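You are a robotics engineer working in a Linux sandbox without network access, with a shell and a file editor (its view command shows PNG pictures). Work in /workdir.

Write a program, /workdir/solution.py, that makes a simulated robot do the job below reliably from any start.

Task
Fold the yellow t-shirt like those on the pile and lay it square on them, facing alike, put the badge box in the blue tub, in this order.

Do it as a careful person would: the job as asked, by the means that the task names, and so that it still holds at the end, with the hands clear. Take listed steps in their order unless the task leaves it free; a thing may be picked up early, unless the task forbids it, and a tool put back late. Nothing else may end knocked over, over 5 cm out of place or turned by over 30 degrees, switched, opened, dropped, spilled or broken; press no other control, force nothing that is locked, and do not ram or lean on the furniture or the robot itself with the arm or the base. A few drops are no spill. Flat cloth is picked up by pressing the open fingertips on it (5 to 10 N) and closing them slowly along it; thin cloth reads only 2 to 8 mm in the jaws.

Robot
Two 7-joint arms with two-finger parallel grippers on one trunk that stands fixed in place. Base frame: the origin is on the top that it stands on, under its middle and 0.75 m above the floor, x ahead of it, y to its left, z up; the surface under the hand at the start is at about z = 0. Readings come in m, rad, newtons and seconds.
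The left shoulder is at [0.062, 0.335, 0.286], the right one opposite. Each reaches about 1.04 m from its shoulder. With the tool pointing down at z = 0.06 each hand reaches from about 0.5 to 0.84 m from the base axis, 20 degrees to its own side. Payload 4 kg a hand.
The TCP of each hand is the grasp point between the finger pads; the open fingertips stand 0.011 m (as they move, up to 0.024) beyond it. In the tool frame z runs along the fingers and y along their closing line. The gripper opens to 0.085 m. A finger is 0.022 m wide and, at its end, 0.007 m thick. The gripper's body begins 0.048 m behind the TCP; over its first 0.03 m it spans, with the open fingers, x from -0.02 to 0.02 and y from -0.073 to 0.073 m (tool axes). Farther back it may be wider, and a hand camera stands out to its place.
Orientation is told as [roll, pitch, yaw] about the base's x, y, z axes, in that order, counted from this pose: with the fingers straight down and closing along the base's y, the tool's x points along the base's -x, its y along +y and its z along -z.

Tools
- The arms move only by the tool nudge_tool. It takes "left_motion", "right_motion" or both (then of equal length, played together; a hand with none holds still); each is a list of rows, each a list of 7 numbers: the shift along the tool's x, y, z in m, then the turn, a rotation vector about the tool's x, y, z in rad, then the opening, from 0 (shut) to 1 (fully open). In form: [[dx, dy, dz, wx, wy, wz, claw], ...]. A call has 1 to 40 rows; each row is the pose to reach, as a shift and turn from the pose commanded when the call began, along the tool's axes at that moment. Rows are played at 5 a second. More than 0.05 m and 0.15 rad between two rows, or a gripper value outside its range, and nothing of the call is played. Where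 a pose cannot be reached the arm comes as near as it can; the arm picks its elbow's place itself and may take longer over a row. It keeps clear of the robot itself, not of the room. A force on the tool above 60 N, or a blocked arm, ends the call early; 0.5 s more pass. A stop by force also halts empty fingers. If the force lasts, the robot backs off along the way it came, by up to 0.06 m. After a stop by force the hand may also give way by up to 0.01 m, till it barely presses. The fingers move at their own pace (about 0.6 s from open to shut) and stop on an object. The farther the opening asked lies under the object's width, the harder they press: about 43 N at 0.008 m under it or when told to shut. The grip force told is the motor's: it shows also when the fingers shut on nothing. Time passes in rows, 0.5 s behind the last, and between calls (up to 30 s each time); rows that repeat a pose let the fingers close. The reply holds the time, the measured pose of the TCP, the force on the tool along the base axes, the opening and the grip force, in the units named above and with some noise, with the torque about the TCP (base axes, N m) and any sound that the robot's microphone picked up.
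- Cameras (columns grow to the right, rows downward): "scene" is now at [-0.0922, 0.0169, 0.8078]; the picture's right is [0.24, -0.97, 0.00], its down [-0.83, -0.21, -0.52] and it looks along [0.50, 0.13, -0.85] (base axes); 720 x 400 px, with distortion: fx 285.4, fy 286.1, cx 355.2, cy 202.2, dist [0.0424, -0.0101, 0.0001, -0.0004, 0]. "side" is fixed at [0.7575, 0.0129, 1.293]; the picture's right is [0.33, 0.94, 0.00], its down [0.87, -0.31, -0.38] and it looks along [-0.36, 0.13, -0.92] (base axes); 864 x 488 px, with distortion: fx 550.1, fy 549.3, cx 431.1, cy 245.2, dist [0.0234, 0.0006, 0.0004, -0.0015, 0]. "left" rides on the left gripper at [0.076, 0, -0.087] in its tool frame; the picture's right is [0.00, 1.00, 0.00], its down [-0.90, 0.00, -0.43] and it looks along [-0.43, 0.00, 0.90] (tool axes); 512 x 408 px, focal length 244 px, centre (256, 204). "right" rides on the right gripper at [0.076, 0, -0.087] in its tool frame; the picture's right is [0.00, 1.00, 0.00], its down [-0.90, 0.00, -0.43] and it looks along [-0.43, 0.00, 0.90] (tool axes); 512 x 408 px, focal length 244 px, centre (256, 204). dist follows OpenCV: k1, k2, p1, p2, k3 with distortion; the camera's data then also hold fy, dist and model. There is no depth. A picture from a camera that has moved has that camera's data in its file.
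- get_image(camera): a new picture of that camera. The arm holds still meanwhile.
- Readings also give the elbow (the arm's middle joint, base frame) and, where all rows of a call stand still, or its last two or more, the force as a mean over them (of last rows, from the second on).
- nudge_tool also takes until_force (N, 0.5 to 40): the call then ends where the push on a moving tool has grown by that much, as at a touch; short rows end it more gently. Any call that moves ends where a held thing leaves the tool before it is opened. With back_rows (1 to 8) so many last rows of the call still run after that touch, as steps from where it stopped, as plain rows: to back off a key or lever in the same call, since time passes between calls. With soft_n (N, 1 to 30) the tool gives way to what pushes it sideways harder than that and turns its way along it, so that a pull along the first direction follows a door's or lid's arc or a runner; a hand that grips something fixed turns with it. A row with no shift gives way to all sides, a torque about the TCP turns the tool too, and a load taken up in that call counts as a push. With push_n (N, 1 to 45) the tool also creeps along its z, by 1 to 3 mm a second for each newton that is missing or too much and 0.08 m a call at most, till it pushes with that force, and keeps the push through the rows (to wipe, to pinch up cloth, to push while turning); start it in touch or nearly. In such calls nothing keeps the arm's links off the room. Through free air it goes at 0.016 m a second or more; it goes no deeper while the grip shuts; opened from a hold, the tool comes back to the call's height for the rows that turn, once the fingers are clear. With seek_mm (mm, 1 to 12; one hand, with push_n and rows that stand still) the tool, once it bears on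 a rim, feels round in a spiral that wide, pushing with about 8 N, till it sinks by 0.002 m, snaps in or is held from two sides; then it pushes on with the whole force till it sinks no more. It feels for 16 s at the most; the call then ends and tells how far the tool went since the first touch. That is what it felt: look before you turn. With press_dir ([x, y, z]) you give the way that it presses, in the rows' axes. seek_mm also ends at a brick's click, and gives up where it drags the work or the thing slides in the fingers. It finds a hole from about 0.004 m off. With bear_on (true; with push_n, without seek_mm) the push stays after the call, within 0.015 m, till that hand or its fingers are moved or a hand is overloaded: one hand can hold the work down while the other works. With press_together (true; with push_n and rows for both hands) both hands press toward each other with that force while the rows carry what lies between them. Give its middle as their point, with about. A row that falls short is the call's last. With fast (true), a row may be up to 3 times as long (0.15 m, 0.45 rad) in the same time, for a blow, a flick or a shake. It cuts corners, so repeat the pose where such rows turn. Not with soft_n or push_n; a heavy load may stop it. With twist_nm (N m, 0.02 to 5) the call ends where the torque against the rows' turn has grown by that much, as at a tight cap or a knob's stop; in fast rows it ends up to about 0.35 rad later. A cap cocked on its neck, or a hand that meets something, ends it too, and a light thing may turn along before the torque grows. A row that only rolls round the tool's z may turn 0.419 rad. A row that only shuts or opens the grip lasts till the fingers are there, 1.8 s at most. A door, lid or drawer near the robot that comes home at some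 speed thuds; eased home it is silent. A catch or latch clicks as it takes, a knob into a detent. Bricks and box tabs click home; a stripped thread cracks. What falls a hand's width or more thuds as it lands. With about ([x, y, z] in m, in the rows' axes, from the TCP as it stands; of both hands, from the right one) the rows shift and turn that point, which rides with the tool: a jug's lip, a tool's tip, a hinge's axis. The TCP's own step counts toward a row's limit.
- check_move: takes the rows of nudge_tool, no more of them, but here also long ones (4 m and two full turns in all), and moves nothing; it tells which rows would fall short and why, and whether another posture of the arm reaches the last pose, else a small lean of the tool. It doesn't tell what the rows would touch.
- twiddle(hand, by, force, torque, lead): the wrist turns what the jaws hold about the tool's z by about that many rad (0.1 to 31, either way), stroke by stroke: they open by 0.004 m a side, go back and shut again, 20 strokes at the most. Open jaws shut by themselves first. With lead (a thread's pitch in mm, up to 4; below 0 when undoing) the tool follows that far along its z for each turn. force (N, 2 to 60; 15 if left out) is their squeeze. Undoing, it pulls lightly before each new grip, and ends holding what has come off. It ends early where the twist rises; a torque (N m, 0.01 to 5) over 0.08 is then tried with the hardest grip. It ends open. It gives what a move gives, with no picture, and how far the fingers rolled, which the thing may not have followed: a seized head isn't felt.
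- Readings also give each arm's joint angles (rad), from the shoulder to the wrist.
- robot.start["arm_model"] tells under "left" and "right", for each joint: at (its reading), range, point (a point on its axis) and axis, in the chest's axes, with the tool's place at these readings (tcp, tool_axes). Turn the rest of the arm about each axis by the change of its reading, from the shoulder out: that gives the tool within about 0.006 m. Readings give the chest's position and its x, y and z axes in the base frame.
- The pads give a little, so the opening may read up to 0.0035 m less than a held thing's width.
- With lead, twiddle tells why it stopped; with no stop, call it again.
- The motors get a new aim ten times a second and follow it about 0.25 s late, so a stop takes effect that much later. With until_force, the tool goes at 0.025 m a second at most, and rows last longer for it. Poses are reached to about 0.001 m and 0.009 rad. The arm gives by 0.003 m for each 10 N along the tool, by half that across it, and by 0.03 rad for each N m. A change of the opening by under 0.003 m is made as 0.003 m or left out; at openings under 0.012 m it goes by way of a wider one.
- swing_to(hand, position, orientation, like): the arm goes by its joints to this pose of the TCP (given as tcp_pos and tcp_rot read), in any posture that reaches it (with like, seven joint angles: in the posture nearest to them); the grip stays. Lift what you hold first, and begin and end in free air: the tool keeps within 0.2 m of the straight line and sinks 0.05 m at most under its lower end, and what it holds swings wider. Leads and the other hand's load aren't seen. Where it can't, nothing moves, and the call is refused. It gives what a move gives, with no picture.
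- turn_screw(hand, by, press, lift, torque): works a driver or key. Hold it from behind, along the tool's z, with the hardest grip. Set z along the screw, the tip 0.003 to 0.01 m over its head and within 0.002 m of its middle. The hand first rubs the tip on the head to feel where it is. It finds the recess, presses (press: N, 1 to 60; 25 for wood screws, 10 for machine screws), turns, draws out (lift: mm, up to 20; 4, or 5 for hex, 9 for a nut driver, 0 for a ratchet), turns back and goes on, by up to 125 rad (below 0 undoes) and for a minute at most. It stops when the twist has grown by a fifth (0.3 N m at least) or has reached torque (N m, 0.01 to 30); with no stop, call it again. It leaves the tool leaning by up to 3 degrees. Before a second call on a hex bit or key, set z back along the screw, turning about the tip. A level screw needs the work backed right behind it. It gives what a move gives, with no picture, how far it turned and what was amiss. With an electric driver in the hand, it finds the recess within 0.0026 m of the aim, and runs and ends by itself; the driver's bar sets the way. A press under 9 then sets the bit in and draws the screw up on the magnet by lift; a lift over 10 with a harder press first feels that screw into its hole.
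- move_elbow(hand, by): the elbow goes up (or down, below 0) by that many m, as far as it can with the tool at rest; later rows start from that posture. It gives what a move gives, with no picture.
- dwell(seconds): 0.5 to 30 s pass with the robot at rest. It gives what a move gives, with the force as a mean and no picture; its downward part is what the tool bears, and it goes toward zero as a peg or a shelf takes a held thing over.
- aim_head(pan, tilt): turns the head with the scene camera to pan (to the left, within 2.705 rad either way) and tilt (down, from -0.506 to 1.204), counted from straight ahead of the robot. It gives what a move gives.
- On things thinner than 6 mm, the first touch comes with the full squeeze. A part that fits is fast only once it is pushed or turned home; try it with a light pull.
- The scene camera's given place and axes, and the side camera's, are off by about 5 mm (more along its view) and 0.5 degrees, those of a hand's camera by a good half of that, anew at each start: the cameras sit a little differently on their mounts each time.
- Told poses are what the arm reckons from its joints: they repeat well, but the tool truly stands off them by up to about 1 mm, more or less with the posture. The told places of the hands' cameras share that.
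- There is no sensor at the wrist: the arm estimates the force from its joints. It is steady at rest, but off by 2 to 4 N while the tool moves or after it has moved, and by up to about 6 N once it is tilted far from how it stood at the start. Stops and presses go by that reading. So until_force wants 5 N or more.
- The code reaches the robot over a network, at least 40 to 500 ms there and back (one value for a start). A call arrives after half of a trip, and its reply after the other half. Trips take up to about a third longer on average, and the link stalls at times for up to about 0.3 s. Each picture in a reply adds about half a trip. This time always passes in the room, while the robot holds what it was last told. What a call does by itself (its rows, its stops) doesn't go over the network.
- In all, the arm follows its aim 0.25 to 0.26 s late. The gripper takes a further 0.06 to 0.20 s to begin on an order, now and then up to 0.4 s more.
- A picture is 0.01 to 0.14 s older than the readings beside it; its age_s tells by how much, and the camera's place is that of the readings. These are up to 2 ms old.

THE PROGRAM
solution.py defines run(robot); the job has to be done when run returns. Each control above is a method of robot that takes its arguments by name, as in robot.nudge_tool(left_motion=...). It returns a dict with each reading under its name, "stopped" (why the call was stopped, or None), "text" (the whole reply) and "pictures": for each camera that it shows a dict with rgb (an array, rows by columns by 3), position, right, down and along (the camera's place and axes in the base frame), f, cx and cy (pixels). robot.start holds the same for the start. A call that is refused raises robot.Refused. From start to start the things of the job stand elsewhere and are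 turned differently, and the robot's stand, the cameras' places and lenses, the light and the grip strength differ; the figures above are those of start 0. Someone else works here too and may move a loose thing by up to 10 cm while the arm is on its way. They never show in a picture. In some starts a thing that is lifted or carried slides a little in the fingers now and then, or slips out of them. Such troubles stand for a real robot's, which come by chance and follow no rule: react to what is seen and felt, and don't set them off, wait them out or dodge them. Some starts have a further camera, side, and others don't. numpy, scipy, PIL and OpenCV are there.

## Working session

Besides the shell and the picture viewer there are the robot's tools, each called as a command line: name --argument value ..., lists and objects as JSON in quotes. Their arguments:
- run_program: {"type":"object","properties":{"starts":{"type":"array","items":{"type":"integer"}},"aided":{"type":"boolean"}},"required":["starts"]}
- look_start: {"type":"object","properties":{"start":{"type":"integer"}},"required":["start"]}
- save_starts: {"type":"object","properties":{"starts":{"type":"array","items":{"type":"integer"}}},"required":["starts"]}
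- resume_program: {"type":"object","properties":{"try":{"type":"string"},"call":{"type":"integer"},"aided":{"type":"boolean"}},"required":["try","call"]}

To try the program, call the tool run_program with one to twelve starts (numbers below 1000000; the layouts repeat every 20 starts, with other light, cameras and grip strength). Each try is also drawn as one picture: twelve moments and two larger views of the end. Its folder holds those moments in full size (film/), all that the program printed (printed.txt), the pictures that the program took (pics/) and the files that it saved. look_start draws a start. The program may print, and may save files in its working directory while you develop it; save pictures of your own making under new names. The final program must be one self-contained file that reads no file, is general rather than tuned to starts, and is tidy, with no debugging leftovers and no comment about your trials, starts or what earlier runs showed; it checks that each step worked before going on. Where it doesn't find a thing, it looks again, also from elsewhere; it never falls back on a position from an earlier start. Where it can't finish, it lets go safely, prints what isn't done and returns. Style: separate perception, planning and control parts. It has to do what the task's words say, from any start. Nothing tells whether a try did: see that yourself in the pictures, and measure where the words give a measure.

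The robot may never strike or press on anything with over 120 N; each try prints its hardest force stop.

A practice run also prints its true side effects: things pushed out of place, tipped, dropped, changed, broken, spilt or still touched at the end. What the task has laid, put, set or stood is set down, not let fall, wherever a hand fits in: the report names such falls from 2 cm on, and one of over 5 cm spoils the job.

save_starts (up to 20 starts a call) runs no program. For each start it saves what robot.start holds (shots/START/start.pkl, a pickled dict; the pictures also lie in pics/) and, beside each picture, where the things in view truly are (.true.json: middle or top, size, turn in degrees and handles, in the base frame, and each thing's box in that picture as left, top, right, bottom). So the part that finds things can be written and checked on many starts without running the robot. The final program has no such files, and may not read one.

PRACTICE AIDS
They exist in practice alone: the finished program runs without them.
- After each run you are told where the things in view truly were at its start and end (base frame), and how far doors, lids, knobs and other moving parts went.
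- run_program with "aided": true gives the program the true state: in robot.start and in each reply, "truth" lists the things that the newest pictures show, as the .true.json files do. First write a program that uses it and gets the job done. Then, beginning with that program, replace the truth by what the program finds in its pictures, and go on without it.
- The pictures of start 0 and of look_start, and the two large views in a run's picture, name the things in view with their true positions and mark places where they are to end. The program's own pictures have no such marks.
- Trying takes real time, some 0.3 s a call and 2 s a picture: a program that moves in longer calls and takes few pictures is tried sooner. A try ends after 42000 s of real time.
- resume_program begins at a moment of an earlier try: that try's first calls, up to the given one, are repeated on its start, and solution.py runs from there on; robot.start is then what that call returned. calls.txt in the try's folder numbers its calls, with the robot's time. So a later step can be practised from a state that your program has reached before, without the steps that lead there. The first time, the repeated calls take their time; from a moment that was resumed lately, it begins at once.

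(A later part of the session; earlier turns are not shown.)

```bash
cd /workdir; cat src/c_planning.py src/d_control.py
```

```text
# ================================================================ planning
# A waypoint holds the place of the shut fingertips, the azimuth that the fingers point to, their
# dip below level, their roll, and the gap between the jaws. With no roll the jaws close along a
# level line and the camera is on top or on the far side. Yaw is where the camera's side points
# when the tool is set upright; the jaws close across it.

EDGE_GRIP = 0.016               # how far inside the cloth's edge a pinch is set


def tool_axes(azimuth, dip, roll):
    a, d = np.radians([azimuth, dip])
    z = np.array([np.cos(d) * np.cos(a), np.cos(d) * np.sin(a), -np.sin(d)])
    x = np.array([np.sin(d) * np.cos(a), np.sin(d) * np.sin(a), np.cos(d)])
    return np.stack([x, np.cross(z, x), z], 1) @ Rotation.from_rotvec([0, 0, np.radians(roll)]).as_matrix()


def tip_shortfall(gap):
    """How far the fingertips stand back from their shut place at this gap."""
    return float(np.interp(gap, [0.013, 0.029, 0.042, 0.059, 0.072, 0.085], [0, 0.0004, 0.002, 0.005, 0.0083, 0.013]))


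def outward(hand, point):
    return heading(np.asarray(point)[:2] - SHOULDER[hand][:2])


def steepest_dip(hand, point, azimuth, lean=125.0):
    """The dip nearest to upright that keeps the wrist in easy reach, and by how much that fails."""
    dips = np.arange(90 - lean, 90.1 + min(lean, 35), 0.5)
    d = np.radians(dips)
    fingers = np.c_[np.outer(np.cos(d), direction(azimuth)), -np.sin(d)]
    wrists = np.asarray(point) - WRIST_TO_TIP * fingers - SHOULDER[hand]
    reach = np.linalg.norm(wrists, axis=1)
    level = np.linalg.norm(wrists[:, :2], axis=1)
    at_wrist = np.arccos(np.clip((reach ** 2 + FOREARM ** 2 - UPPER_ARM ** 2) / (2 * reach * FOREARM), -1, 1))
    slope = np.arctan2(wrists[:, 2], level) - at_wrist
    forearms = np.c_[wrists[:, :2] * (np.cos(slope) / level)[:, None], np.sin(slope)]
    bend = np.degrees(np.arccos(np.clip((forearms * fingers).sum(1), -1, 1)))
    excess = (np.maximum(np.maximum(reach - WRIST_REACH[1], WRIST_REACH[0] - reach), 0)
              + 0.0035 * np.maximum(bend - WRIST_BEND, 0))
    best = np.argmin(excess * 1e5 + abs(dips - 90))
    return float(dips[best]), float(excess[best])


def upright(hand, point, yaw=None, gap=0.0):
    """The waypoint at a point with the tool as upright as the arm allows."""
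    azimuth = outward(hand, point)
    roll = 0.0 if yaw is None else np.clip(azimuth - yaw, -WRIST_ROLL, WRIST_ROLL)
    return np.array([*point, azimuth, steepest_dip(hand, point, azimuth)[0], roll, gap], float)


def shifted(waypoint, by=(0, 0, 0), gap=None):
    return np.r_[waypoint[:3] + by, waypoint[3:6], waypoint[6] if gap is None else gap]


def easy_yaw(hand, point, yaw, turn=0.0):
    """Of a yaw and its opposite, the one that needs less roll halfway through a coming turn."""
    easiest = outward(hand, point) - turn / 2
    return easiest + wrap(yaw - easiest, 180)


def viewpoint(hand, point, height, yaw=None):
    """The waypoint at a height from which a hand's camera has a point of the table in full sight."""
    def miss(spot):
        waypoint = upright(hand, at_height(spot, height), yaw)
        axes = tool_axes(*waypoint[3:6])
        camera, sight = waypoint[:3] + axes @ CAMERA, axes @ SIGHT
        cramped = max(0.29 - norm(spot - SHOULDER[hand][:2]), 0)
        return norm(point - (camera - sight * camera[2] / sight[2])[:2]) + 10 * cramped

    best = np.asarray(point, float)
    for step in (0.08, 0.08, 0.04, 0.02, 0.01):
        best = min(best + grid((-step, -step), (1.5 * step, 1.5 * step), step).reshape(-1, 2), key=miss)
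    return upright(hand, at_height(best, height), yaw, OPEN)


def touching(hand, point, yaw, gap):
    """The waypoint with both open fingertips just on a level point, as near to a yaw as reach allows."""
    for turn in sorted(range(-90, 91, 10), key=abs):
        azimuth = easy_yaw(hand, point, yaw + turn)
        dip, excess = steepest_dip(hand, point, azimuth, lean=25.0)
        if excess < 0.008:
            fingers = tool_axes(azimuth, dip, 0)[:, 2]
            edge = (0, 0, FINGER_WIDTH / 2 * abs(np.cos(np.radians(dip))))
            return np.array([*(point + tip_shortfall(gap) * fingers + edge), azimuth, dip, azimuth - yaw - turn, gap])
    raise Trouble('a spot on the table is out of reach')


def resample(keys, rows, calm):
    """One key a row along straight legs. `calm` rows are averaged, so hanging cloth does not swing."""
    times = np.r_[0, np.cumsum(rows)]
    count = max(1, int(np.ceil(times[-1] - 1e-6)))
    track = np.array([np.interp(np.linspace(0, times[-1], count + 1)[1:], times, column) for column in keys.T]).T
    padded = np.vstack([keys[:1]] * (calm - 1) + [track] + [keys[-1:]] * (calm - 1))
    return np.array([padded[i:i + calm].mean(0) for i in range(count + calm - 1)])


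class Hold:
    """Two hands that keep a line of cloth taut.

    A stance is the line's middle and its heading from the right hand to the left one. `twist` is
    each tool's yaw from that heading.
    """

    def __init__(self, waypoints):
        left, right = waypoints['left'], waypoints['right']
        self.stance = np.r_[(left[:3] + right[:3]) / 2, wrap(heading(left - right) - 90) + 90]
        self.span = norm((left - right)[:2])
        self.twist = {hand: waypoints[hand][3] - waypoints[hand][5] - self.stance[3] for hand in HANDS}

    def waypoints(self, stance, wider=0.0):
        half = np.r_[direction(stance[3]), 0] * (self.span + wider) / 2
        return {hand: upright(hand, stance[:3] + SIDE[hand] * half, stance[3] + self.twist[hand]) for hand in HANDS}

    def tracks(self, stances, speed, calm):
        keys = np.array([self.stance, *stances], float)
        steps = np.diff(keys, axis=0)
        travel = np.linalg.norm(steps[:, :3], axis=1) + abs(np.radians(steps[:, 3])) * max(self.span / 2, 0.25)
        rows = [self.waypoints(stance) for stance in resample(keys, travel / (speed * ROW_TIME) + 1e-6, calm)]
        return {hand: np.array([row[hand] for row in rows]) for hand in HANDS}


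def hanging_pose(hand, z):
    """Where one hand holds the shirt up, in sight of the head and in reach of the other hand."""
    point, azimuth = (0.60, 0.08 * SIDE[hand], z), -45.0 * SIDE[hand]
    return np.array([*point, azimuth, steepest_dip(hand, point, azimuth)[0], 0.0, 0.0])


def reaching_in(hand, point, back, gap):
    """The level pose, camera down and some way back from a point, in which a hand takes hanging cloth."""
    azimuth = -65.0 * SIDE[hand]
    return np.array([*(point - back * np.r_[direction(azimuth), 0]), azimuth, 0.0, -180.0 * SIDE[hand], gap])


def wheel(start, end, riser):
    """Legs that turn the line between two grips over, without slack or strain; `riser` goes up."""
    sinker = OTHER[riser]
    lines = [pose[riser][:3] - pose[sinker][:3] for pose in (start, end)]
    angles = [np.arctan2(line[1] * SIDE[riser], -line[2]) for line in lines]
    legs = []
    for share in np.linspace(0, 1, 5)[1:]:
        leg = {hand: start[hand] + share * (end[hand] - start[hand]) for hand in HANDS}
        middle = (leg[riser][:3] + leg[sinker][:3]) / 2
        angle = np.interp(share, (0, 1), angles)
        half = np.interp(share, (0, 1), [norm(line[1:]) / 2 for line in lines])
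        for hand, sign in ((riser, 1), (sinker, -1)):
            leg[hand][1:3] = middle[1:] + sign * half * np.array([np.sin(angle) * SIDE[riser], -np.cos(angle)])
            leg[hand][4] = min(leg[hand][4], steepest_dip(hand, leg[hand][:3], leg[hand][3])[0])
        legs.append(leg)
    return legs


def sleeve_spot(cloth, place, side):
    """Where to pinch a sleeve's top edge, and the yaw that closes the jaws along that edge."""
    point = np.array([side * SLEEVE_GRIP, top_edge(SLEEVE_GRIP)])
    rise, run = SLEEVE_TIP - PATTERN[3]
    out = way(place, point, (side * run, -rise))
    return cloth.edge(place.world(point), out, 0.07) - EDGE_GRIP * out, heading(out)


def hem_spot(cloth, place, side):
    """Where to pinch a hem corner, and the yaw that closes the jaws along the hem."""
    point = (HEM_CORNER - (0.034, 0.034)) * (side, 1)
    along, across = way(place, point, (0, 1)), way(place, point, (side, 0))
    spot = cloth.edge(place.world(point), across, 0.06) - 0.034 * across
    return cloth.edge(spot, along, 0.06) - EDGE_GRIP * along, heading(along)


def seam_spot(cloth, place, side, v):
    """Where to pinch a side seam, and the yaw that closes the jaws along it."""
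    point = np.array([side * side_seam(v), v])
    across = direction(heading(way(place, point, (0, 1))) - 90 * side)
    return cloth.edge(place.world(point), across) - EDGE_GRIP * across, heading(across)


def zigzag(pile, grips):
    """Stances that let the half-folded shirt down on the pile with both sides tucked under.

    `grips` are the two pinches in the shirt's own coordinates. The long side hangs lowest: its sleeve
    lands first and is laid out to the pile's edge, then the hands come back over it.
    """
    target = Place(*pile.world((-pile.size[0] / 2, 0)), pile.angle - 90)
    u, v = np.mean(grips, 0)
    edge = pile.size[1] / 2
    hanging = u + SLEEVE_TIP[0]
    path = [(SLEEVE_TIP[0] - 2 * edge, hanging + 0.03), (SLEEVE_TIP[0] - 2 * edge, hanging),
            (-edge - 0.01, u + edge - 0.045), (0.0, u - 0.02), (edge - 0.025, 0.02), (edge - 0.02, 0.012)]
    return [np.r_[target.world((across, v)), pile.top + height, wrap(pile.angle - 90) + 90] for across, height in path]


# ================================================================ control

class Rig:
    """Both arms and the head, driven through waypoints."""

    def __init__(self, robot):
        self.robot = robot
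        self.state = robot.start
        self.now = {}
        for hand in HANDS:
            self.now[hand] = np.array([0, 0, 0, 0, 90, 180, min(self.gap(hand), OPEN)], float)
            self._adopt_measured(hand)

    def _order(self, control, **arguments):
        try:
            self.state = control(**arguments)
        except self.robot.Refused as refusal:
            raise Trouble(f'the robot refused a move ({refusal})') from refusal

    def gap(self, hand):
        return float(self.state[hand + '_width'])

    def holds_cloth(self, hand):
        return self.now[hand][6] == 0 and self.gap(hand) > 0.0007

    def force(self, hand):
        return np.array(self.state[hand + '_force'], float)

    def tip(self, hand):
        return self.now[hand][:3].copy()

    def _measured(self, hand):
        axes = Rotation.from_euler('xyz', self.state[hand + '_tcp_rot']).as_matrix() @ FINGERS_DOWN
        return np.array(self.state[hand + '_tcp_pos']) + TIP * axes[:, 2], axes

    def _adopt_measured(self, hand):
        tip, axes = self._measured(hand)
        guess = self.now[hand][3:6].copy()

        def misfit(angles):
            return np.r_[Rotation.from_matrix(axes.T @ tool_axes(*angles)).as_rotvec(), 5e-4 * (angles - guess)]

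        self.now[hand] = np.r_[tip, least_squares(misfit, guess).x, self.now[hand][6]]

    def swing(self, hand, waypoint):
        """Go to a waypoint by the joints, into the posture with the elbow up."""
        axes = tool_axes(*waypoint[3:6])
        self._order(self.robot.swing_to, hand=hand, position=(waypoint[:3] - TIP * axes[:, 2]).tolist(),
                    orientation=Rotation.from_matrix(axes @ FINGERS_DOWN).as_euler('xyz').tolist(),
                    like=[-float(np.radians(waypoint[3])) * SIDE[hand], 0.3, 0.0, 1.5, 0.0, 1.3, 0.0])
        self.now[hand] = np.r_[waypoint[:6], self.now[hand][6]]
        self._adopt_measured(hand)

    def unwind(self, hand, waypoint):
        """Swing to a waypoint, or to one near it if the robot finds no way there."""
        for shift in ((0, 0, 0), (0, 0, -0.06), (-0.06, 0, -0.03), (-0.03, -0.08, -0.03)):
            try:
                return self.swing(hand, upright(hand, waypoint[:3] + shift))
            except Trouble as trouble:
                print(f'Trying again: {trouble}.')
        raise Trouble(f'the {hand} arm cannot be unwound')

    def _rows(self, hand, track):
        """Rows for nudge_tool, and whether they are too long for plain rows."""
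        track = np.vstack([self.now[hand], track])
        axes = np.array([tool_axes(*waypoint[3:6]) for waypoint in track])
        tcps = track[:, :3] - TIP * axes[:, :, 2]
        turns = Rotation.from_matrix(axes[0].T @ axes)
        too_long = (np.linalg.norm(np.diff(tcps, axis=0), axis=1).max() > 0.049
                    or (turns[:-1].inv() * turns[1:]).magnitude().max() > 0.145)
        rows = np.c_[(tcps - tcps[0]) @ axes[0], turns.as_rotvec(), np.clip(track[:, 6] / OPEN, 0, 1)]
        return rows[1:].tolist(), bool(too_long)

    def _split_sharp_turns(self, tracks):
        """The tracks with rows put in wherever one row would turn a tool too far."""
        full = {hand: np.vstack([self.now[hand], track]) for hand, track in tracks.items()}
        turns = [Rotation.from_matrix([tool_axes(*waypoint[3:6]) for waypoint in track]) for track in full.values()]
        parts = np.ceil(np.max([(r[:-1].inv() * r[1:]).magnitude() for r in turns], 0) / 0.36 + 1e-9)
        return {hand: resample(track, parts, 1) for hand, track in full.items()}

    def play(self, tracks, **options):
        """Play one waypoint a row; tell whether the hands arrived. Options go to nudge_tool."""
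        tracks = self._split_sharp_turns(tracks)
        for first in range(0, len(next(iter(tracks.values()))), 40):
            arguments = dict(options)
            for hand, track in tracks.items():
                arguments[hand + '_motion'], too_long = self._rows(hand, track[first:first + 40])
                if too_long:
                    arguments['fast'] = True
            self._order(self.robot.nudge_tool, **arguments)
            arrived = not self.state['stopped']
            for hand, track in tracks.items():
                self.now[hand] = track[first:first + 40][-1].copy()
                tip, axes = self._measured(hand)
                askew = Rotation.from_matrix(axes.T @ tool_axes(*self.now[hand][3:6])).magnitude()
                arrived = arrived and norm(tip - self.tip(hand)) < 0.015 and askew < 0.08
            for hand in tracks:
                astray = norm(self._measured(hand)[0] - self.tip(hand)) > 0.003 and norm(self.force(hand)) < 4
                if options or astray or not arrived:
                    self._adopt_measured(hand)
            if not arrived:
                return False
        return True

    def try_move(self, *legs, speed=0.4, calm=1, **options):
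        """Play legs in turn. A leg maps hands to waypoints and may set its 'speed' and least 'rows'."""
        hands = [hand for hand in HANDS if any(hand in leg for leg in legs)]
        keys, rows = [np.array([self.now[hand] for hand in hands])], []
        for leg in legs:
            keys.append(np.array([leg.get(hand, last) for hand, last in zip(hands, keys[-1])]))
            step = keys[-1] - keys[-2]
            turn = abs(np.c_[step[:, 3:6], step[:, 3] - step[:, 5]]).max()
            travel = np.linalg.norm(step[:, :3], axis=1).max() / (leg.get('speed', speed) * ROW_TIME)
            rows.append(np.ceil(max(leg.get('rows', 1), travel, turn / 16) - 1e-6))
        track = resample(np.reshape(keys, (len(keys), -1)), rows, calm)
        return self.play({hand: track[:, 7 * i:7 * i + 7] for i, hand in enumerate(hands)}, **options)

    def move(self, *legs, **options):
        if not self.try_move(*legs, **options):
            raise Trouble('an arm did not get to its place')

    def hop(self, goals, *legs, clearance=0.11):
        """Go to waypoints by way of a safe height, then play further legs."""
        def raised(waypoints):
            return {hand: shifted(waypoints[hand], (0, 0, max(clearance - waypoints[hand][2], 0))) for hand in goals}

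        route = [leg for leg, end in ((raised(self.now), self.now), (raised(goals), goals))
                 if any(end[hand][2] < clearance - 0.005 for hand in goals)]
        self.move(*route, goals, *legs)

    def carry(self, hold, *stances, speed=0.3, calm=6):
        """Take a two-handed hold through stances, easing in from the tools' present poses."""
        tracks = hold.tracks(stances, speed, calm)
        for hand, track in tracks.items():
            fade = np.linspace(1, 0, min(len(track), 8) + 1)[1:, None]
            track[:len(fade), :6] += fade * (self.now[hand] - hold.waypoints(hold.stance)[hand])[:6]
        hold.stance = np.array(stances[-1], float)
        if not self.play(tracks):
            raise Trouble('the hands did not get to their place with the shirt')

    def withdraw(self):
        """Take the open hands up and aside."""
        self.hop({hand: upright(hand, (0.42, 0.35 * SIDE[hand], 0.35), gap=OPEN) for hand in HANDS})

    def _limbs(self, camera):
        """Capsules round the parts of the arms that may stand in a camera's way."""
        limbs = []
        for hand in HANDS:
            if hand != camera:
                tip, axes = self._measured(hand)
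                elbow, wrist = np.array(self.state[hand + '_elbow']), tip - WRIST_TO_TIP * axes[:, 2]
                palm = tip - 0.11 * axes[:, 2]
                limbs += [(at_height(SHOULDER[hand], 0), SHOULDER[hand], 0.06), (SHOULDER[hand], elbow, 0.075),
                          (elbow, wrist, 0.07), (wrist, palm, 0.06), (palm, palm + 0.08 * axes[:, 0], 0.06),
                          (palm, tip - 0.02 * axes[:, 2], 0.04 + self.gap(hand) / 2)]
        return limbs

    def look(self, camera):
        picture = self.robot.get_image(camera=camera)['pictures'][camera]
        return View(picture, self._limbs(camera), self.gap(camera) if camera in HANDS else None)

    def aim_head(self, point):
        offset = np.asarray(point, float) - HEAD
        self._order(self.robot.aim_head, pan=float(np.arctan2(offset[1], offset[0])),
                    tilt=float(np.arctan2(-offset[2], norm(offset[:2]))))
```

```bash
cd /workdir; cat src/e_desk.py src/f_shirt.py
```

```text
# ================================================================ the job: the rigid things

LEFT_ZONE = np.array([[0.1, 0.3], [0.76, 0.94]])    # where the pile, the box and the tub are sought
RIGHT_ZONE = np.array([[0.2, -0.45], [0.6, 0.05]])  # where the basket's middle is sought
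BASKET_ASIDE = -0.375           # y of the basket's middle while the shirt is spread out
PILE_NEAR = 0.325               # y of the pile's middle where both hands reach over it
FREE_UP_TO = 0.48               # y up to which the table is needed for the shirt
OTHER_LOOKS = (((0.0, 0.0), 0.0), ((0.03, -0.06), 0.08), ((-0.06, 0.05), 0.08), ((0.0, -0.12), 0.14))


class Desk:
    """Finds the rigid things, makes room among them, puts them back and moves the box."""

    def __init__(self, rig):
        self.rig = rig
        self.pile = self.basket = self.box = self.tray = self.tub = None
        self.homes = {}
        self.board_offset = np.zeros(2)     # of the board's middle from the pile's
        self.shirt_end = TABLE[0, 1]    # y up to which yellow cloth is not the pile's

    # ---------------------------------------------------------------- finding

    def search(self, hand, name, point, height, finder, yaw=0.0):
        for shift, rise in OTHER_LOOKS:
            self.rig.hop({hand: viewpoint(hand, np.add(point, shift), height + rise, yaw)})
            found = finder(self.rig.look(hand))
            if found is not None:
                return found
        raise Trouble(f'the {name} is not to be seen')

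    def find_pile(self, near, top):
        zone = (np.maximum(near - (0.3, 0.25), (0.0, self.shirt_end)), np.minimum(near + (0.3, 0.25), TABLE[1] + 0.02))
        self.pile = self.search('left', 'pile', near, 0.4, lambda view: find_pile(view, zone, top), 90.0)
        return self.pile

    def find_basket(self):
        middle = RIGHT_ZONE.mean(0)
        self.basket = self.search('right', 'basket', self.basket.origin if self.basket else middle, 0.42,
                                  lambda view: find_rim(view, BASKET, middle, 0.25, np.arange(-40, 41, 2)))
        return self.basket

    def find_small_thing(self, name, last, colour, size, foot):
        """Find the box or the tub from close by; if it is not known yet, from afar first."""
        def finder(view):
            return find_block(view, colour, size, foot, LEFT_ZONE)

        last = last or self.search('left', name, LEFT_ZONE.mean(0) + (0.17, 0), 0.36, finder)
        return self.search('left', name, last.origin, 0.2, finder)

    def find_box(self):
        self.box = self.find_small_thing('badge box', self.box, is_red, BOX, FLOOR_THICKNESS)
        return self.box

    def find_tub(self):
        self.tub = self.find_small_thing('blue tub', self.tub, is_blue, TUB, 0.0)
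        return self.tub

    def find_tray(self):
        near = (self.tray or self.box).origin
        self.tray = self.search('left', 'tray', near, 0.22,
                                lambda view: find_rim(view, TRAY, near, 0.11, np.arange(-90, 90, 4)))
        return self.tray

    def survey(self):
        """Find everything, and feel how high the pile is."""
        self.rig.unwind('right', viewpoint('right', RIGHT_ZONE.mean(0), 0.42))
        self.rig.unwind('left', viewpoint('left', LEFT_ZONE.mean(0) + (0.17, 0), 0.36))
        self.rig.aim_head((0.55, 0.085, 0.07))
        self.find_tub()
        self.find_box()
        self.find_tray()
        pile = self.find_pile(LEFT_ZONE.mean(0) + (-0.04, 0.1), 0.04)
        above = upright('left', at_height(pile.origin, pile.top + 0.04), 0.0)
        self.rig.hop({'left': above})
        self.rig.try_move({'left': shifted(above, (0, 0, -0.07))}, speed=0.025, until_force=6)
        self.homes['pile'] = self.find_pile(pile.origin, self.rig.tip('left')[2]).origin.copy()

    # ---------------------------------------------------------------- sliding

    def push(self, hand, x, start, end, z, yaw):
        """Push along y with both open fingertips."""
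        down, there = (upright(hand, (x, y, z - tip_shortfall(OPEN)), yaw, OPEN) for y in (start, end))
        back = shifted(there, (0, 0.012 * np.sign(start - end), 0))
        self.rig.hop({hand: shifted(down, (0, 0, 0.08))}, clearance=0.18)
        self.rig.try_move({hand: down}, speed=0.025, until_force=8)
        if self.rig.tip(hand)[2] < down[2] + 0.003:
            self.rig.move({hand: down}, {hand: there, 'speed': 0.1}, {hand: back}, {hand: shifted(back, (0, 0, 0.18))})

    def slide_basket(self, y):
        """Push the basket's left wall from outside or inside till its middle is at y."""
        for _ in range(4):
            basket = self.find_basket()
            self.homes.setdefault('basket', basket.origin.copy())
            if abs(basket.origin[1] - y) < 0.018:
                return
            side = np.sign(basket.origin[1] - y)
            wall = basket.origin[1] + BASKET[1] / 2
            end = y + BASKET[1] / 2 + side * (FINGER_WIDTH / 2 + 0.002)
            self.push('right', basket.origin[0], wall + side * 0.035, end, 0.016, 90.0)
            basket.origin[1] = y
        raise Trouble('the basket does not slide')

    def slide_board(self, y):
        """Push the board under the pile till its middle is at y."""
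        for _ in range(4):
            x, now = self.find_pile(self.pile.origin, self.pile.top).origin + self.board_offset
            if abs(now - y) < 0.015:
                return
            side = np.sign(now - y)
            edge = side * (BOARD[1] + FINGER_WIDTH) / 2
            self.push('left', x, now + edge + side * 0.016, y + edge, 0.0015, 90.0 * side)
            self.pile.origin[1] += y - now
        raise Trouble('the board does not slide')

    def slide_tray(self, goal):
        """Drag the tray to a point by the box that stands in it."""
        for _ in range(4):
            tray = self.find_tray()
            self.homes.setdefault('tray', tray.origin.copy())
            if norm(tray.origin - goal) < 0.015:
                return
            self.grip_box()
            if not tray.covers(self.box.origin, -0.02):
                self.set_box_down(tray)
            grip = self.rig.now['left']
            play = 0.011 * unit(goal - tray.origin)
            ends = [upright('left', at_height(point, grip[2]), grip[3] - grip[5], grip[6]) for point in (goal + play, goal)]
            self.rig.move(*({'left': end} for end in ends), speed=0.06)
            self.let_box_go()
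            tray.origin, self.box.origin = goal, goal
        raise Trouble('the tray does not slide')

    def make_room(self):
        corners = np.vstack([self.tray.corners(), self.box.corners()])
        board_end = Block(*self.pile.origin, self.pile.angle, BOARD).corners()[:, 0].max()
        if corners[:, 0].min() < board_end + 0.01 or corners[:, 1].min() < FREE_UP_TO:
            extent = np.ptp(self.tray.corners(), axis=0) / 2
            self.slide_tray(np.array([max(self.tray.origin[0], board_end + 0.025 + extent[0]),
                                      self.tub.corners()[:, 1].min() - 0.012 - extent[1]]))
        self.slide_basket(BASKET_ASIDE)

    def put_back(self):
        self.rig.withdraw()
        self.slide_board(self.homes['pile'][1])
        self.slide_basket(self.homes['basket'][1])
        if 'tray' in self.homes:
            self.slide_tray(self.homes['tray'])

    def let_go(self):
        """Stand the box on whatever is under it, if it is in the hand, and lift the hands."""
        if self.holds_box():
            self.rig.try_move({'left': shifted(self.rig.now['left'], (0, 0, -0.07))}, speed=0.02, until_force=6)
            self.let_box_go()
        self.rig.withdraw()

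    # ---------------------------------------------------------------- the box

    def holds_box(self):
        gap = self.rig.gap('left')
        return abs(gap - BOX[1]) < 0.007 and self.rig.state['left_grip_force'] > 5

    def grip_box(self):
        for _ in range(5):
            box = self.find_box()
            yaw = easy_yaw('left', box.origin, box.angle)
            above, down = (upright('left', at_height(box.origin, z), yaw, OPEN) for z in (box.top + 0.02, 0.014))
            self.rig.hop({'left': above})
            again = find_block(self.rig.look('left'), is_red, BOX, FLOOR_THICKNESS, LEFT_ZONE)
            if again is None or norm(again.origin - box.origin) > 0.01:
                continue
            if self.rig.try_move({'left': down}, speed=0.025, until_force=8):
                self.rig.move({'left': shifted(down, gap=BOX[1] - 0.004), 'rows': 4}, {'rows': 2})
                if self.holds_box():
                    return
            self.let_box_go()
        raise Trouble('the badge box cannot be gripped')

    def set_box_down(self, vessel):
        """Carry the box low over the rims and lower it into the tray or the tub till it stands."""
        grip = self.rig.now['left'].copy()
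        over = upright('left', at_height(vessel.origin, grip[2] + TUB[2] + 0.008),
                       easy_yaw('left', vessel.origin, vessel.angle), grip[6])
        self.rig.move({'left': shifted(grip, (0, 0, over[2] - grip[2]))}, {'left': over}, speed=0.12)
        if not self.holds_box():
            raise Trouble('the badge box slipped out')
        self.rig.try_move({'left': shifted(over, (0, 0, grip[2] - over[2] - 0.008))}, speed=0.02, until_force=6)
        if self.rig.tip('left')[2] > grip[2] + 0.02:
            self.rig.hop({'left': shifted(grip, (0, 0, 0.01))}, {'left': grip, 'speed': 0.03}, clearance=over[2])
            raise Trouble('the badge box did not go in')
        self.box.origin = vessel.origin.copy()

    def let_box_go(self):
        loose = shifted(self.rig.now['left'], gap=max(self.rig.gap('left'), BOX[1] + 0.014))
        self.rig.move({'left': loose}, {'rows': 2}, {'left': shifted(loose, (0, 0, 0.09)), 'speed': 0.15})

    def put_box_in_tub(self):
        for _ in range(4):
            tub = self.find_tub()
            if tub.covers(self.find_box().origin, -0.015):
                return
            self.grip_box()
            try:
                self.set_box_down(tub)
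            except Trouble as trouble:
                print(f'Trying again: {trouble}.')
            self.let_box_go()
        raise Trouble('the badge box does not stay in the tub')


# ================================================================ the job: the shirt

PINCH_GAP, PINCH_FORCE = 0.05, 8.0
NEAR_X = 0.215                  # x at which the hands end when they lay the shirt toward the robot
RIGHT_END = -0.225              # y from which the spread shirt lies
FOLD_X = 0.43                   # x of the half-folded shirt's middle
DIAGONAL = 0.68                 # a shirt that hangs this long is held by a corner
LOWEST_REACH = 0.18             # z under which a level hand's camera would meet the basket
GRIP_U, GRIP_V = 0.005, 0.085
FOLDED_HEIGHT = 0.025


class Folder:
    """Spreads the shirt out, folds it and lays it on the pile."""

    def __init__(self, rig, desk):
        self.rig, self.desk = rig, desk

    # ---------------------------------------------------------------- gripping

    def require(self, *hands):
        if not all(self.rig.holds_cloth(hand) for hand in hands):
            raise Trouble('the shirt is not in the fingers')

    def pinch(self, spots, height=0.0):
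        """Press the open fingertips on flat cloth and close them along it. Spots: hand -> (point, yaw)."""
        down = {hand: touching(hand, at_height(point, height + 0.004), yaw, PINCH_GAP)
                for hand, (point, yaw) in spots.items()}
        self.rig.hop({hand: shifted(down[hand], (0, 0, 0.04)) for hand in down}, {**down, 'speed': 0.1})
        gaps = PINCH_GAP * np.array([1, 1, 0.75, 0.5, 0.25, 0])
        self.rig.play({hand: np.array([shifted(down[hand], gap=gap) for gap in gaps]) for hand in down},
                      push_n=PINCH_FORCE)
        self.require(*down)

    def release(self, *hands):
        loose = {hand: shifted(self.rig.now[hand], gap=0.04) for hand in hands}
        lifted = {hand: shifted(loose[hand], (0, 0, 0.11 * (loose[hand][2] < 0.2))) for hand in hands}
        self.rig.move(loose, {'rows': 1}, lifted, speed=0.25)

    def put_down(self):
        """Lower whatever the hands hold to the table's middle and let go of it."""
        hands = [hand for hand in HANDS if self.rig.holds_cloth(hand)]
        if hands:
            spots = {hand: (0.45, -0.02 + 0.12 * SIDE[hand] * (len(hands) - 1)) for hand in hands}
            high = max(0.3, *(self.rig.tip(hand)[2] for hand in hands))
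            for hand in set(HANDS) - set(hands):
                self.rig.hop({hand: upright(hand, (0.42, 0.45 * SIDE[hand], 0.35), gap=OPEN)})
            self.rig.try_move(*({hand: upright(hand, (*spots[hand], z)) for hand in hands} for z in (high, 0.05)))
        self.release(*HANDS)

    def survey(self):
        """Look at the table with both hands and the head."""
        self.rig.hop({hand: viewpoint(hand, np.array([0.43, y]), 0.42, 90.0 * SIDE[hand])
                      for hand, y in (('left', 0.31), ('right', -0.09))})
        return Cloth([self.rig.look(camera) for camera in (*HANDS, 'scene')], self.desk.pile)

    # ---------------------------------------------------------------- from a heap to two corners

    def pick_up(self, cloth):
        """Take the heap by a fold on its top; give the hand that has it."""
        hand = 'left' if cloth.thickest_spot()[1] > 0.15 else 'right'
        self.rig.hop({OTHER[hand]: reaching_in(OTHER[hand], (0.6, 0.1 * SIDE[OTHER[hand]], 0.35), 0.2, OPEN),
                      hand: viewpoint(hand, cloth.thickest_spot(), 0.33)})
        spot = Cloth([self.rig.look(hand)], self.desk.pile, 0.05).thickest_spot()
        for z in (0.085, 0.055, 0.025) if self.desk.basket.covers(spot) else ():
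            down = upright(hand, at_height(spot, z), gap=0.06)
            self.rig.move({hand: shifted(down, (0, 0, 0.08))}, {hand: down}, {hand: shifted(down, gap=0)}, speed=0.3)
            if self.rig.holds_cloth(hand):
                return hand
        self.pinch({hand: (spot, outward(hand, spot))})
        return hand

    def find_tip(self, holder):
        """Bring the free hand's camera level with the lowest lobe; give its place once it is still."""
        rig, taker, last = self.rig, OTHER[holder], None
        for _ in range(8):
            self.require(holder)
            head = rig.look('scene')
            hanging = hanging_cloth(head, rig.tip(holder), self.desk.pile)
            if not len(hanging):
                continue
            rough = lowest_part(hanging, 0.02)
            height = max(rough[2] + 0.02, LOWEST_REACH)
            if abs(height - rig.tip(taker)[2]) > 0.05:
                rig.move({taker: reaching_in(taker, at_height(rig.tip(holder), height), 0.17, OPEN)})
                continue
            tip = hanging_tip(rig.look(taker), head, rig.tip(holder), self.desk.pile, 0.022)
            if tip is not None and last is not None and norm(tip - last) < 0.015:
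                return (tip + last) / 2
            last = tip
        if last is None:
            raise Trouble('the end of the hanging shirt is not to be seen')
        return last

    def take_tip(self, holder):
        """Grip the lowest lobe of the hanging shirt with the free hand."""
        rig, taker = self.rig, OTHER[holder]
        for depth in (0.02, 0.035, 0.03):
            tip = self.find_tip(holder)
            there = reaching_in(taker, tip, -depth, OPEN)
            rig.move({taker: reaching_in(taker, tip, 0.08, OPEN)}, {taker: there, 'speed': 0.2},
                     {taker: shifted(there, gap=0)})
            if rig.holds_cloth(taker):
                return
            rig.move({taker: reaching_in(taker, tip, 0.17, OPEN)})
        raise Trouble('the end of the hanging shirt cannot be gripped')

    def hand_over(self, holder):
        """Raise the lower grip over the upper one, which then lets go."""
        rig, riser = self.rig, OTHER[holder]
        length = norm(rig.tip(holder) - rig.tip(riser)) - 0.03
        top = hanging_pose(riser, 0.97)
        below = top[:3] + length * np.array([0, 0.2 * SIDE[holder], -0.98])
        end = {riser: top, holder: reaching_in(holder, below, 0.0, 0.0)}
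        rig.move(*wheel(rig.now, end, riser), speed=0.35, calm=5)
        rig.move({holder: shifted(end[holder], gap=OPEN)}, {'rows': 2},
                 {holder: reaching_in(holder, below, 0.15, OPEN)},
                 {holder: reaching_in(holder, at_height(top, 0.26), 0.17, OPEN)})

    def take_corners(self, holder):
        """Regrip by the lowest point till the hands have two opposite corners, and hold them level."""
        rig = self.rig
        high = upright(holder, at_height(rig.tip(holder), 0.6))
        rig.move({holder: high}, {holder: hanging_pose(holder, 0.85)}, speed=0.35, calm=6)
        for regrips in range(5):
            self.take_tip(holder)
            length = norm(rig.tip('left') - rig.tip('right'))
            if regrips and length > DIAGONAL - 0.02 * (regrips - 1):
                break
            self.hand_over(holder)
            holder = OTHER[holder]
        else:
            raise Trouble('the shirt does not unfurl')
        end = {hand: upright(hand, (0.70, 0.155 + SIDE[hand] * length / 2, 0.55), 90.0 * SIDE[hand]) for hand in HANDS}
        rig.move(*wheel(rig.now, end, OTHER[holder]), speed=0.35, calm=5)
        self.require(*HANDS)

    # ---------------------------------------------------------------- spreading

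    def take_side(self):
        """Lay the shirt doubled along its diagonal, keep the hem corner and pinch the sleeve on its side."""
        rig = self.rig
        hold = Hold(rig.now)
        rig.carry(hold, (0.73, 0.155, 0.5, 90), (NEAR_X, 0.155, 0.015, 90), calm=3)
        cloth = Cloth([rig.look('scene')], self.desk.pile)
        match, hem_hand, angle, leaf, other_leaf = find_doubled_shirt(cloth, {hand: rig.tip(hand) for hand in HANDS})
        if match < 0.65:
            raise Trouble('the shirt is not held by a hem corner')
        hand, side = OTHER[hem_hand], SIDE[hem_hand]
        if angle < 33:
            self.release(*HANDS)
            return self.take_far_side(self.survey(), other_leaf)
        self.release(hand)
        rig.hop({hand: viewpoint(hand, leaf.world((side * 0.25, 0.14)), 0.3)})
        self.pinch({hand: sleeve_spot(Cloth([rig.look(hand)], self.desk.pile), leaf, side)})
        hold = Hold(rig.now)
        hold.twist[hem_hand] = 90.0 * side - 90
        return hold, hem_hand

    def spread(self, hold, hem_hand):
        """Lift the shirt by one side and lay it out toward the robot."""
        rig = self.rig
        y = RIGHT_END + hold.span / 2 + (0.1 if hem_hand == 'left' else 0.015)
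        line = 90 + 2 * SIDE[hem_hand]
        x, _, _, turn = hold.stance
        rig.carry(hold, (max(x, 0.45), y, 0.3, (turn + line) / 2), (0.62, y, 0.66, line), (0.8, y, 0.63, line))
        self.require(*HANDS)
        rig.try_move(hold.waypoints(hold.stance, 0.05), speed=0.025, until_force=6)
        hold.span = Hold(rig.now).span - 0.006
        rig.carry(hold, (NEAR_X + 0.015, y, 0.025, line), (NEAR_X, y, 0.01, line), calm=3)
        self.release(*HANDS)

    def take_far_side(self, cloth, place):
        """Pinch the hem corner and the sleeve on the side away from the robot."""
        side = np.sign(direction(place.angle)[0])
        hem_hand = 'left' if side > 0 else 'right'
        self.pinch({hem_hand: hem_spot(cloth, place, side), OTHER[hem_hand]: sleeve_spot(cloth, place, side)})
        return Hold(self.rig.now), hem_hand

    # ---------------------------------------------------------------- folding

    def fold_in_half(self, cloth, place):
        """Lift the shirt by both side seams and lay it down with the lower half underneath."""
        length = self.desk.pile.size[0] - 0.012
        spots = {hand: seam_spot(cloth, place, SIDE[hand], length) for hand in HANDS}
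        turn = -90 - wrap(place.angle - 90)
        self.pinch({hand: (point, easy_yaw(hand, point, yaw, turn)) for hand, (point, yaw) in spots.items()})
        hold = Hold(self.rig.now)
        x, y, _, line = hold.stance
        self.rig.carry(hold, (x, y, 0.2, line), (FOLD_X, y, length + 0.05, line), (FOLD_X, 0.0, length + 0.05, 0),
                       (FOLD_X, RIGHT_END - 0.025, length + 0.03, 0))
        self.require(*HANDS)
        end = RIGHT_END + length - 0.015
        self.rig.carry(hold, (FOLD_X, end - 0.015, 0.025, 0), (FOLD_X, end, 0.01, 0), speed=0.25, calm=3)
        self.release(*HANDS)

    def lay_on_pile(self, cloth, place):
        """Pinch both layers along one side fold and let the shirt down on the pile in a zigzag."""
        rig, pile = self.rig, self.desk.pile
        u = pile.size[1] / 2 + GRIP_U
        grips = np.array([(u, GRIP_V), (u, pile.size[0] - 0.022)])
        self.pinch({hand: (place.world(grip), place.angle + 90) for hand, grip in zip(('right', 'left'), grips)})
        hold = Hold(rig.now)
        x, y, _, line = hold.stance
        stances = zigzag(pile, grips)
        high = stances[0][2]
        rig.carry(hold, (x - 0.05, y, 0.2, line), (x - 0.12, y, high, line), stances[0], speed=0.25)
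        self.require(*HANDS)
        rig.carry(hold, *stances[1:], speed=0.2, calm=2)
        self.release(*HANDS)

    # ---------------------------------------------------------------- the whole fold

    def lies_square(self):
        before = self.desk.pile
        self.rig.withdraw()
        after = self.desk.find_pile(before.origin, before.top + FOLDED_HEIGHT)
        self.desk.board_offset = before.origin - after.origin
        return True

    def next_step(self):
        """Do what the shirt, as it lies, needs next; tell whether it is then on the pile."""
        cloth, desk = self.survey(), self.desk
        if not cloth.area:
            raise Trouble('the shirt is not to be seen')
        state, place = assess(cloth, desk.pile)
        if state == 'halved':
            desk.shirt_end = cloth.points[cloth.mask][:, 1].max() + 0.012
            desk.slide_board(max(PILE_NEAR, desk.shirt_end + BOARD[1] / 2))
            self.lay_on_pile(cloth, place)
            desk.shirt_end = TABLE[0, 1]
            return self.lies_square()
        if abs(desk.pile.origin[1] - desk.homes['pile'][1]) > 0.03:
            desk.slide_board(desk.homes['pile'][1])
        if state == 'flat':
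            self.fold_in_half(cloth, place)
        elif state == 'open':
            self.spread(*self.take_far_side(cloth, place))
        else:
            self.take_corners(self.pick_up(cloth))
            self.spread(*self.take_side())
        return False

    def fold(self):
        for _ in range(14):
            try:
                if self.next_step():
                    return
            except Trouble as trouble:
                print(f'Trying again: {trouble}.')
                self.put_down()
        raise Trouble('the shirt could not be folded')


# ================================================================ the job

def persist(step, recover, tries=3):
    """Do a step; after trouble, recover and try it again."""
    for tries_left in reversed(range(tries)):
        try:
            return step()
        except Trouble as trouble:
            recover()
            if not tries_left:
                raise
            print(f'Trying again: {trouble}.')


def run(robot):
    rig = Rig(robot)
    desk = Desk(rig)
    folder = Folder(rig, desk)
    to_do = [('find the things', lambda: persist(desk.survey, rig.withdraw)),
             ('make room', lambda: persist(desk.make_room, desk.let_go)),
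             ('fold the shirt onto the pile', folder.fold),
             ('put the moved things back', lambda: persist(desk.put_back, desk.let_go)),
             ('put the badge box in the tub', lambda: persist(desk.put_box_in_tub, desk.let_go)),
             ('take the hands away', rig.withdraw)]
    for index, (_, step) in enumerate(to_do):
        try:
            step()
        except Trouble as trouble:
            print(f'Giving up: {trouble}. Not done: ' + ', '.join(name for name, _ in to_do[index:]) + '.')
            return
    print('The shirt is on the pile and the badge box is in the tub.')
```

```bash
cd /workdir; cat dev/tail.py dev/b1.py dev/real.py dev/pick.py; ls dev sim runs; nproc; free -g
```

```text
# ======================================================================== DEV ONLY
import json as _json, os as _os, time as _time, traceback as _tb, pickle as _pickle
np.set_printoptions(precision=3, suppress=True, linewidth=200)
_LOG = open('log.txt', 'w'); _J = open('calls.jsonl', 'w')
try: LANE = int(_os.getcwd().rsplit('start', 1)[1].split('_')[0])
except Exception: LANE = 0
_print = print
def log(*a):
    _LOG.write(' '.join(map(str, a)) + '\n'); _LOG.flush()
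def print(*a):
    log('PRINT', *a); _print(*a)
class Stop(BaseException): pass
class Proxy:
    def __init__(s, robot):
        s.r = robot; s.start = robot.start; s.Refused = robot.Refused; s.n = 0; s.t = robot.start.get('t', 0); s.side = 'side' in robot.start.get('pictures', {}) or _os.path.exists('pics/000_side.png')
        s.truth = {}; s.deadline = DEADLINE; s.note('start', {}, {k: v for k, v in robot.start.items() if k != 'arm_model'})
    def note(s, name, kw, r):
        _J.write(_json.dumps({'n': s.n, 'name': name, 'kw': kw, 'r': {k: v for k, v in r.items() if k != 'pictures'}}, default=lambda o: np.asarray(o).tolist()) + '\n'); _J.flush()
        for t in r.get('truth') or []: s.truth[t['name']] = t
    def __getattr__(s, name):
        def call(**kw):
            if _time.time() > s.deadline: raise Stop()
            t = _time.time()
            try: r = getattr(s.r, name)(**kw)
            except s.Refused as e:
                log(f'   REFUSED {name} {e}'); _J.write(_json.dumps({'n': s.n, 'name': name, 'kw': kw, 'refused': str(e)}, default=lambda o: np.asarray(o).tolist()) + '\n'); raise
            s.n += 1; s.note(name, kw, r); hands = [h for h in HANDS if h + '_motion' in kw or kw.get('hand') == h]
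            opt = {k: v for k, v in kw.items() if k in ('fast', 'push_n', 'until_force', 'camera')}
            rows = len(kw[hands[0] + '_motion']) if name == 'nudge_tool' else ''
            dt = r.get('t', s.t) - s.t; s.t = r.get('t', s.t)
            log(f"   [{s.n}] {name} {rows} {opt or ''} t={s.t} dt={dt:.1f} real={_time.time() - t:.0f} {_time.strftime('%H:%M')}", ('STOP ' + r['stopped'][:150]) if r.get('stopped') else '')
            for h in hands:
                log(f"        {h[0]} {np.array(r[h + '_tcp_pos'])} F{np.array(r[h + '_force'])} w={r[h + '_width']} g={r[h + '_grip_force']} q{np.round(r[h + '_joint angles'], 1)}")
            extra = [l for l in r.get('text', '').split('\n') if l and not l.startswith(('t:', 'left_', 'right_', 'chest', 'head pan', 'left joints', 'right joints', 'stopped')) and name != 'get_image']
            if extra: log('        TEXT', ' | '.join(extra)[:400])
            return r
        return call
    def snap(s, *cams):
        for c in cams:
            if c != 'side' or s.side: s.get_image(camera=c)
def brief(x):
    if isinstance(x, Block): return f'B({x.origin} {x.angle:.0f} {x.size})'
    if isinstance(x, Warp): return f'W({x.world((0, 0))} {x.angle:.0f} {x.stretch:.2f})'
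    if isinstance(x, Place): return f'P({x.origin} {x.angle:.0f})'
    if isinstance(x, (tuple, list)): return '(' + ','.join(map(brief, x)) + ')'
    if isinstance(x, float): return f'{x:.3f}'
    return str(x) if isinstance(x, (str, int, np.ndarray, type(None), np.bool_)) else ''
PX = None
def trace(owner, name, after=()):
    fn = getattr(owner, name) if owner else globals()[name]
    def w(*a, **k):
        if owner in (Folder, Desk): log(f'> [{PX.n}] {name}')
        try: r = fn(*a, **k)
        except Trouble as e:
            log(f'< [{PX.n}] t={PX.t} {name} TROUBLE {e}'); raise
        log(f'< [{PX.n}] t={PX.t} {name} {brief(r)}')
        PX.snap(*after)
        return r
    setattr(owner, name, w) if owner else globals().__setitem__(name, w)
_find = Cloth.find
def _f(self, length):
    pl, m = _find(self, length); outline = along_outline(shirt_outline(length), .02)
    im = np.dstack([self.mask * 200, self.ink * 255, ~self.seen * 100]).astype(np.uint8)
    cv2.polylines(im, [np.rint(((pl.world(outline) - TABLE[0]) / CELL)[:, ::-1]).astype(np.int32)], True, (0, 255, 255)); im = im[::-1, ::-1].copy()
    cv2.putText(im, f'{LANE}:{PX.n} {m:.2f} {pl.angle:.0f} {pl.stretch:.2f}', (4, 350), 0, .8, (0, 255, 0), 2); cv2.imwrite(f'm{PX.n:03d}_{length:.2f}.png', im)
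    log(f'  fit {length:.2f} match {m:.2f} {brief(pl)} area {self.area:.3f} print {self.shows_print(pl)}')
    return pl, m
Cloth.find = _f
_run = run
def run(robot):
    global PX
    PX = Proxy(robot); log('LANE', LANE, _time.ctime())
    try: dev_run(PX)
    except Stop: log('STOPPED', _time.ctime())
    except Exception: log(_tb.format_exc())
    log('END', PX.t, _time.ctime())
for _n in ('pick_up', 'find_tip', 'hand_over', 'take_far_side', 'pinch', 'next_step', 'lies_square'): trace(Folder, _n)
trace(Folder, 'take_tip', ('scene',))
for _n in ('take_corners', 'take_side', 'spread', 'fold_in_half'): trace(Folder, _n, ('side',))
trace(Folder, 'lay_on_pile', ('side', 'scene'))
for _n in ('survey', 'find_basket', 'find_pile', 'find_box', 'find_tray', 'find_tub', 'slide_basket', 'slide_board', 'slide_tray', 'put_box_in_tub'): trace(Desk, _n)
for _n in ('assess', 'find_doubled_shirt', 'hanging_tip'): trace(None, _n)
_carry = Rig.carry
def _c(self, hold, *st, **k):
    _carry(self, hold, *st, **k)
    if st[-1][2] > 0.2 or st[-1][0] > 0.3: PX.snap('scene')
Rig.carry = _c
_play = Rig.play
def _p(self, tracks, **o):
    try: return _play(self, tracks, **o)
    except Trouble as e:
        if 'push_n' not in o or len(tracks) < 2: raise
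        return all([_play(self, {h: t}, **o) for h, t in tracks.items()])
Rig.play = _p
class Enough(BaseException): pass
_pd = Folder.put_down; NTR = [3]
def _put_down(self):
    log('PUT DOWN'); PX.snap('scene', 'side'); NTR[0] -= 1; _pd(self)
    if NTR[0] <= 0 or _time.time() > DEADLINE - 45 * 60: raise Enough()
Folder.put_down = _put_down
_fold = Folder.fold
def _fo(self):
    try: _fold(self)
    except Enough: log('ENOUGH')
Folder.fold = _fo
_ls = Folder.lies_square
def _lsq(self):
    try: return _ls(self)
    except Trouble: self.desk.pile.top += 0.02; return True
Folder.lies_square = _lsq
_ns = Folder.next_step
def _nx(self):
    return _ns(self)
def dev_run(robot): _run(robot)
"""offline access to real tries: views with limbs, states"""
import json,glob,re,os,sys,numpy as np,cv2
sys.path.insert(0,'/workdir/sim'); import mont
np.set_printoptions(precision=3,suppress=True,linewidth=220)
for _f in sorted(glob.glob('/workdir/src/?_*.py')): exec(compile(open(_f).read(),_f,'exec'))
class Try:
    def __init__(s,run,lane):
        s.dir=glob.glob(f'/workdir/runs/{run}_*start{lane}')[0]; s.lane=lane
        s.calls=[d for d in map(json.loads,open(s.dir+'/calls.jsonl')) if 'r' in d]; s.log=open(s.dir+'/log.txt').read().split('\n')
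        s.files={}
        for cam in('scene','left','right','side'):
            fs=[f for f in sorted(glob.glob(f'{s.dir}/pics/*_{cam}.png')) if not os.path.basename(f).startswith('000_')]
            for d,f in zip([d for d in s.calls if d['name']=='get_image' and d['kw']['camera']==cam],fs): s.files[d['n']]=(cam,f)
    def state(s,n): return [d['r'] for d in s.calls if d['n']<=n and 'left_tcp_pos' in d['r']][-1]
    def truth(s,n,name='yellow t-shirt'): return [t for d in s.calls if d['n']<=n for t in d['r'].get('truth') or [] if t['name']==name][-1]
    def marks(s,key): return [int(re.search(r'\[(\d+)\]',l)[1]) for l in s.log if re.search(key,l) and re.search(r'\[(\d+)\]',l)]
    def rig(s,n):
        r=Rig.__new__(Rig); r.state=s.state(n); return r
    def tip(s,n,h): return s.rig(n)._measured(h)[0]
    def last(s,n,cam): return max(k for k,(c,f) in s.files.items() if k<=n and c==cam)
    def view(s,n,cam=None):
        if cam: n=s.last(n,cam)
        cam,f=s.files[n]; p=json.load(open(f[:-3]+'json')); p['rgb']=cv2.imread(f)[...,::-1]; r=s.rig(n)
        return View(p,r._limbs(cam),r.gap(cam) if cam in HANDS else None)
    def pile(s,n=999):
        l=[l for l in s.log if re.search(r'< .*find_pile B',l) and int(re.search(r'\[(\d+)\]',l)[1])<=n][-1]; v=[float(x) for x in re.findall(r'-?\d+\.?\d*',l.split('B(')[1])]
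        return Block(v[0],v[1],v[2],v[3:6])
"""pick.py RUN COLS W 'spec' ... ; spec = KEY[+k]:camera[:x0,y0,x1,y1]  -> k-th picture of that camera after the log line matching KEY"""
import sys,re,glob,cv2,numpy as np
sys.path.insert(0,'/workdir/sim'); import mont
run,cols,w=sys.argv[1],int(sys.argv[2]),int(sys.argv[3]); ims=[];labels=[]
lanes=None
if '@' in run: run,l=run.split('@'); lanes=[int(x) for x in l.split(',')]
dirs=sorted(glob.glob(f'/workdir/runs/{run}_*start*'),key=lambda d:int(re.findall(r'start(\d+)',d)[-1]))
for d in dirs:
    lane=int(re.findall(r'start(\d+)',d)[-1])
    if lanes and lane not in lanes: continue
    L=open(d+'/log.txt').read().split('\n')
    for spec in sys.argv[4:]:
        p=spec.split(':'); m=re.match(r'(.*?)(?:#(\d+))?([+-]\d+)?$',p[0]); key,occ,k=m[1],int(m[2] or 0),int(m[3] or 0)
        hit=[l for l in L if re.search(key,l) and re.search(r'\[(\d+)\]',l)]
        im=None
        if len(hit)>occ:
            n=int(re.search(r'\[(\d+)\]',hit[occ])[1]); fs=sorted(glob.glob(f'{d}/pics/*_{p[1]}.png')); ns=[0]+[int(re.search(r'\[(\d+)\]',l)[1]) for l in L if 'get_image' in l and p[1] in l]
            i=sum(x<=n for x in ns)+k
            if 0<=i<len(fs):
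                im=cv2.imread(fs[i]); lab=f'{lane}:{ns[i]}'
                if len(p)>2: x0,y0,x1,y1=map(int,p[2].split(',')); im=im[y0:y1,x0:x1]
        if im is not None: ims.append(im); labels.append(lab)
        elif len(sys.argv)>5: ims.append(np.zeros((10,20,3),np.uint8)); labels.append(str(lane))
mont.montage(ims,cols,w,labels=labels)
dev:
b1.py
base.py
c1.py
col.py
e2.py
e3.py
geo.py
kin.py
m1.py
m_left0.png
m_left1.png
m_scene0.png
m_scene1.png
m_side0.png
m_side1.png
mk.sh
mock.py
mont.py
p1.py
p2.py
p3.py
per.py
pick.py
q1.py
q2.py
real.py
t1.py
tail.py
tr.py
v.png
v2.png
v2.py
v3.py

runs:
002_start1
003_start0
004_start0
004_start1
004_start10
004_start11
004_start2
004_start3
004_start4
004_start5
004_start6
004_start7
004_start8
004_start9
005_start0
005_start1
005_start2
005_start3
006_start0
006_start1
006_start10
006_start11
006_start2
006_start3
006_start4
006_start5
006_start6
006_start7
006_start8
006_start9

sim:
a.txt
b.txt
ck.sh
cloth.py
devtest.py
go.py
heaps
jit.py
kin.py
lab.py
lab2.py
mont.py
o
old_a_head.py
old_c_control.py
render.py
t0.py
tops.py
two.sh
v.png
v1.png
v2.png
world.py
x0.py
x1.py
x2.py
x2b.py
x3.py
x4.py
x5.py
x6.py
y1.py
y2.py
y3.py
2
               total        used        free      shared  buff/cache   available
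Mem:               3           0           3           0           0           3
Swap:              0           0           0
```

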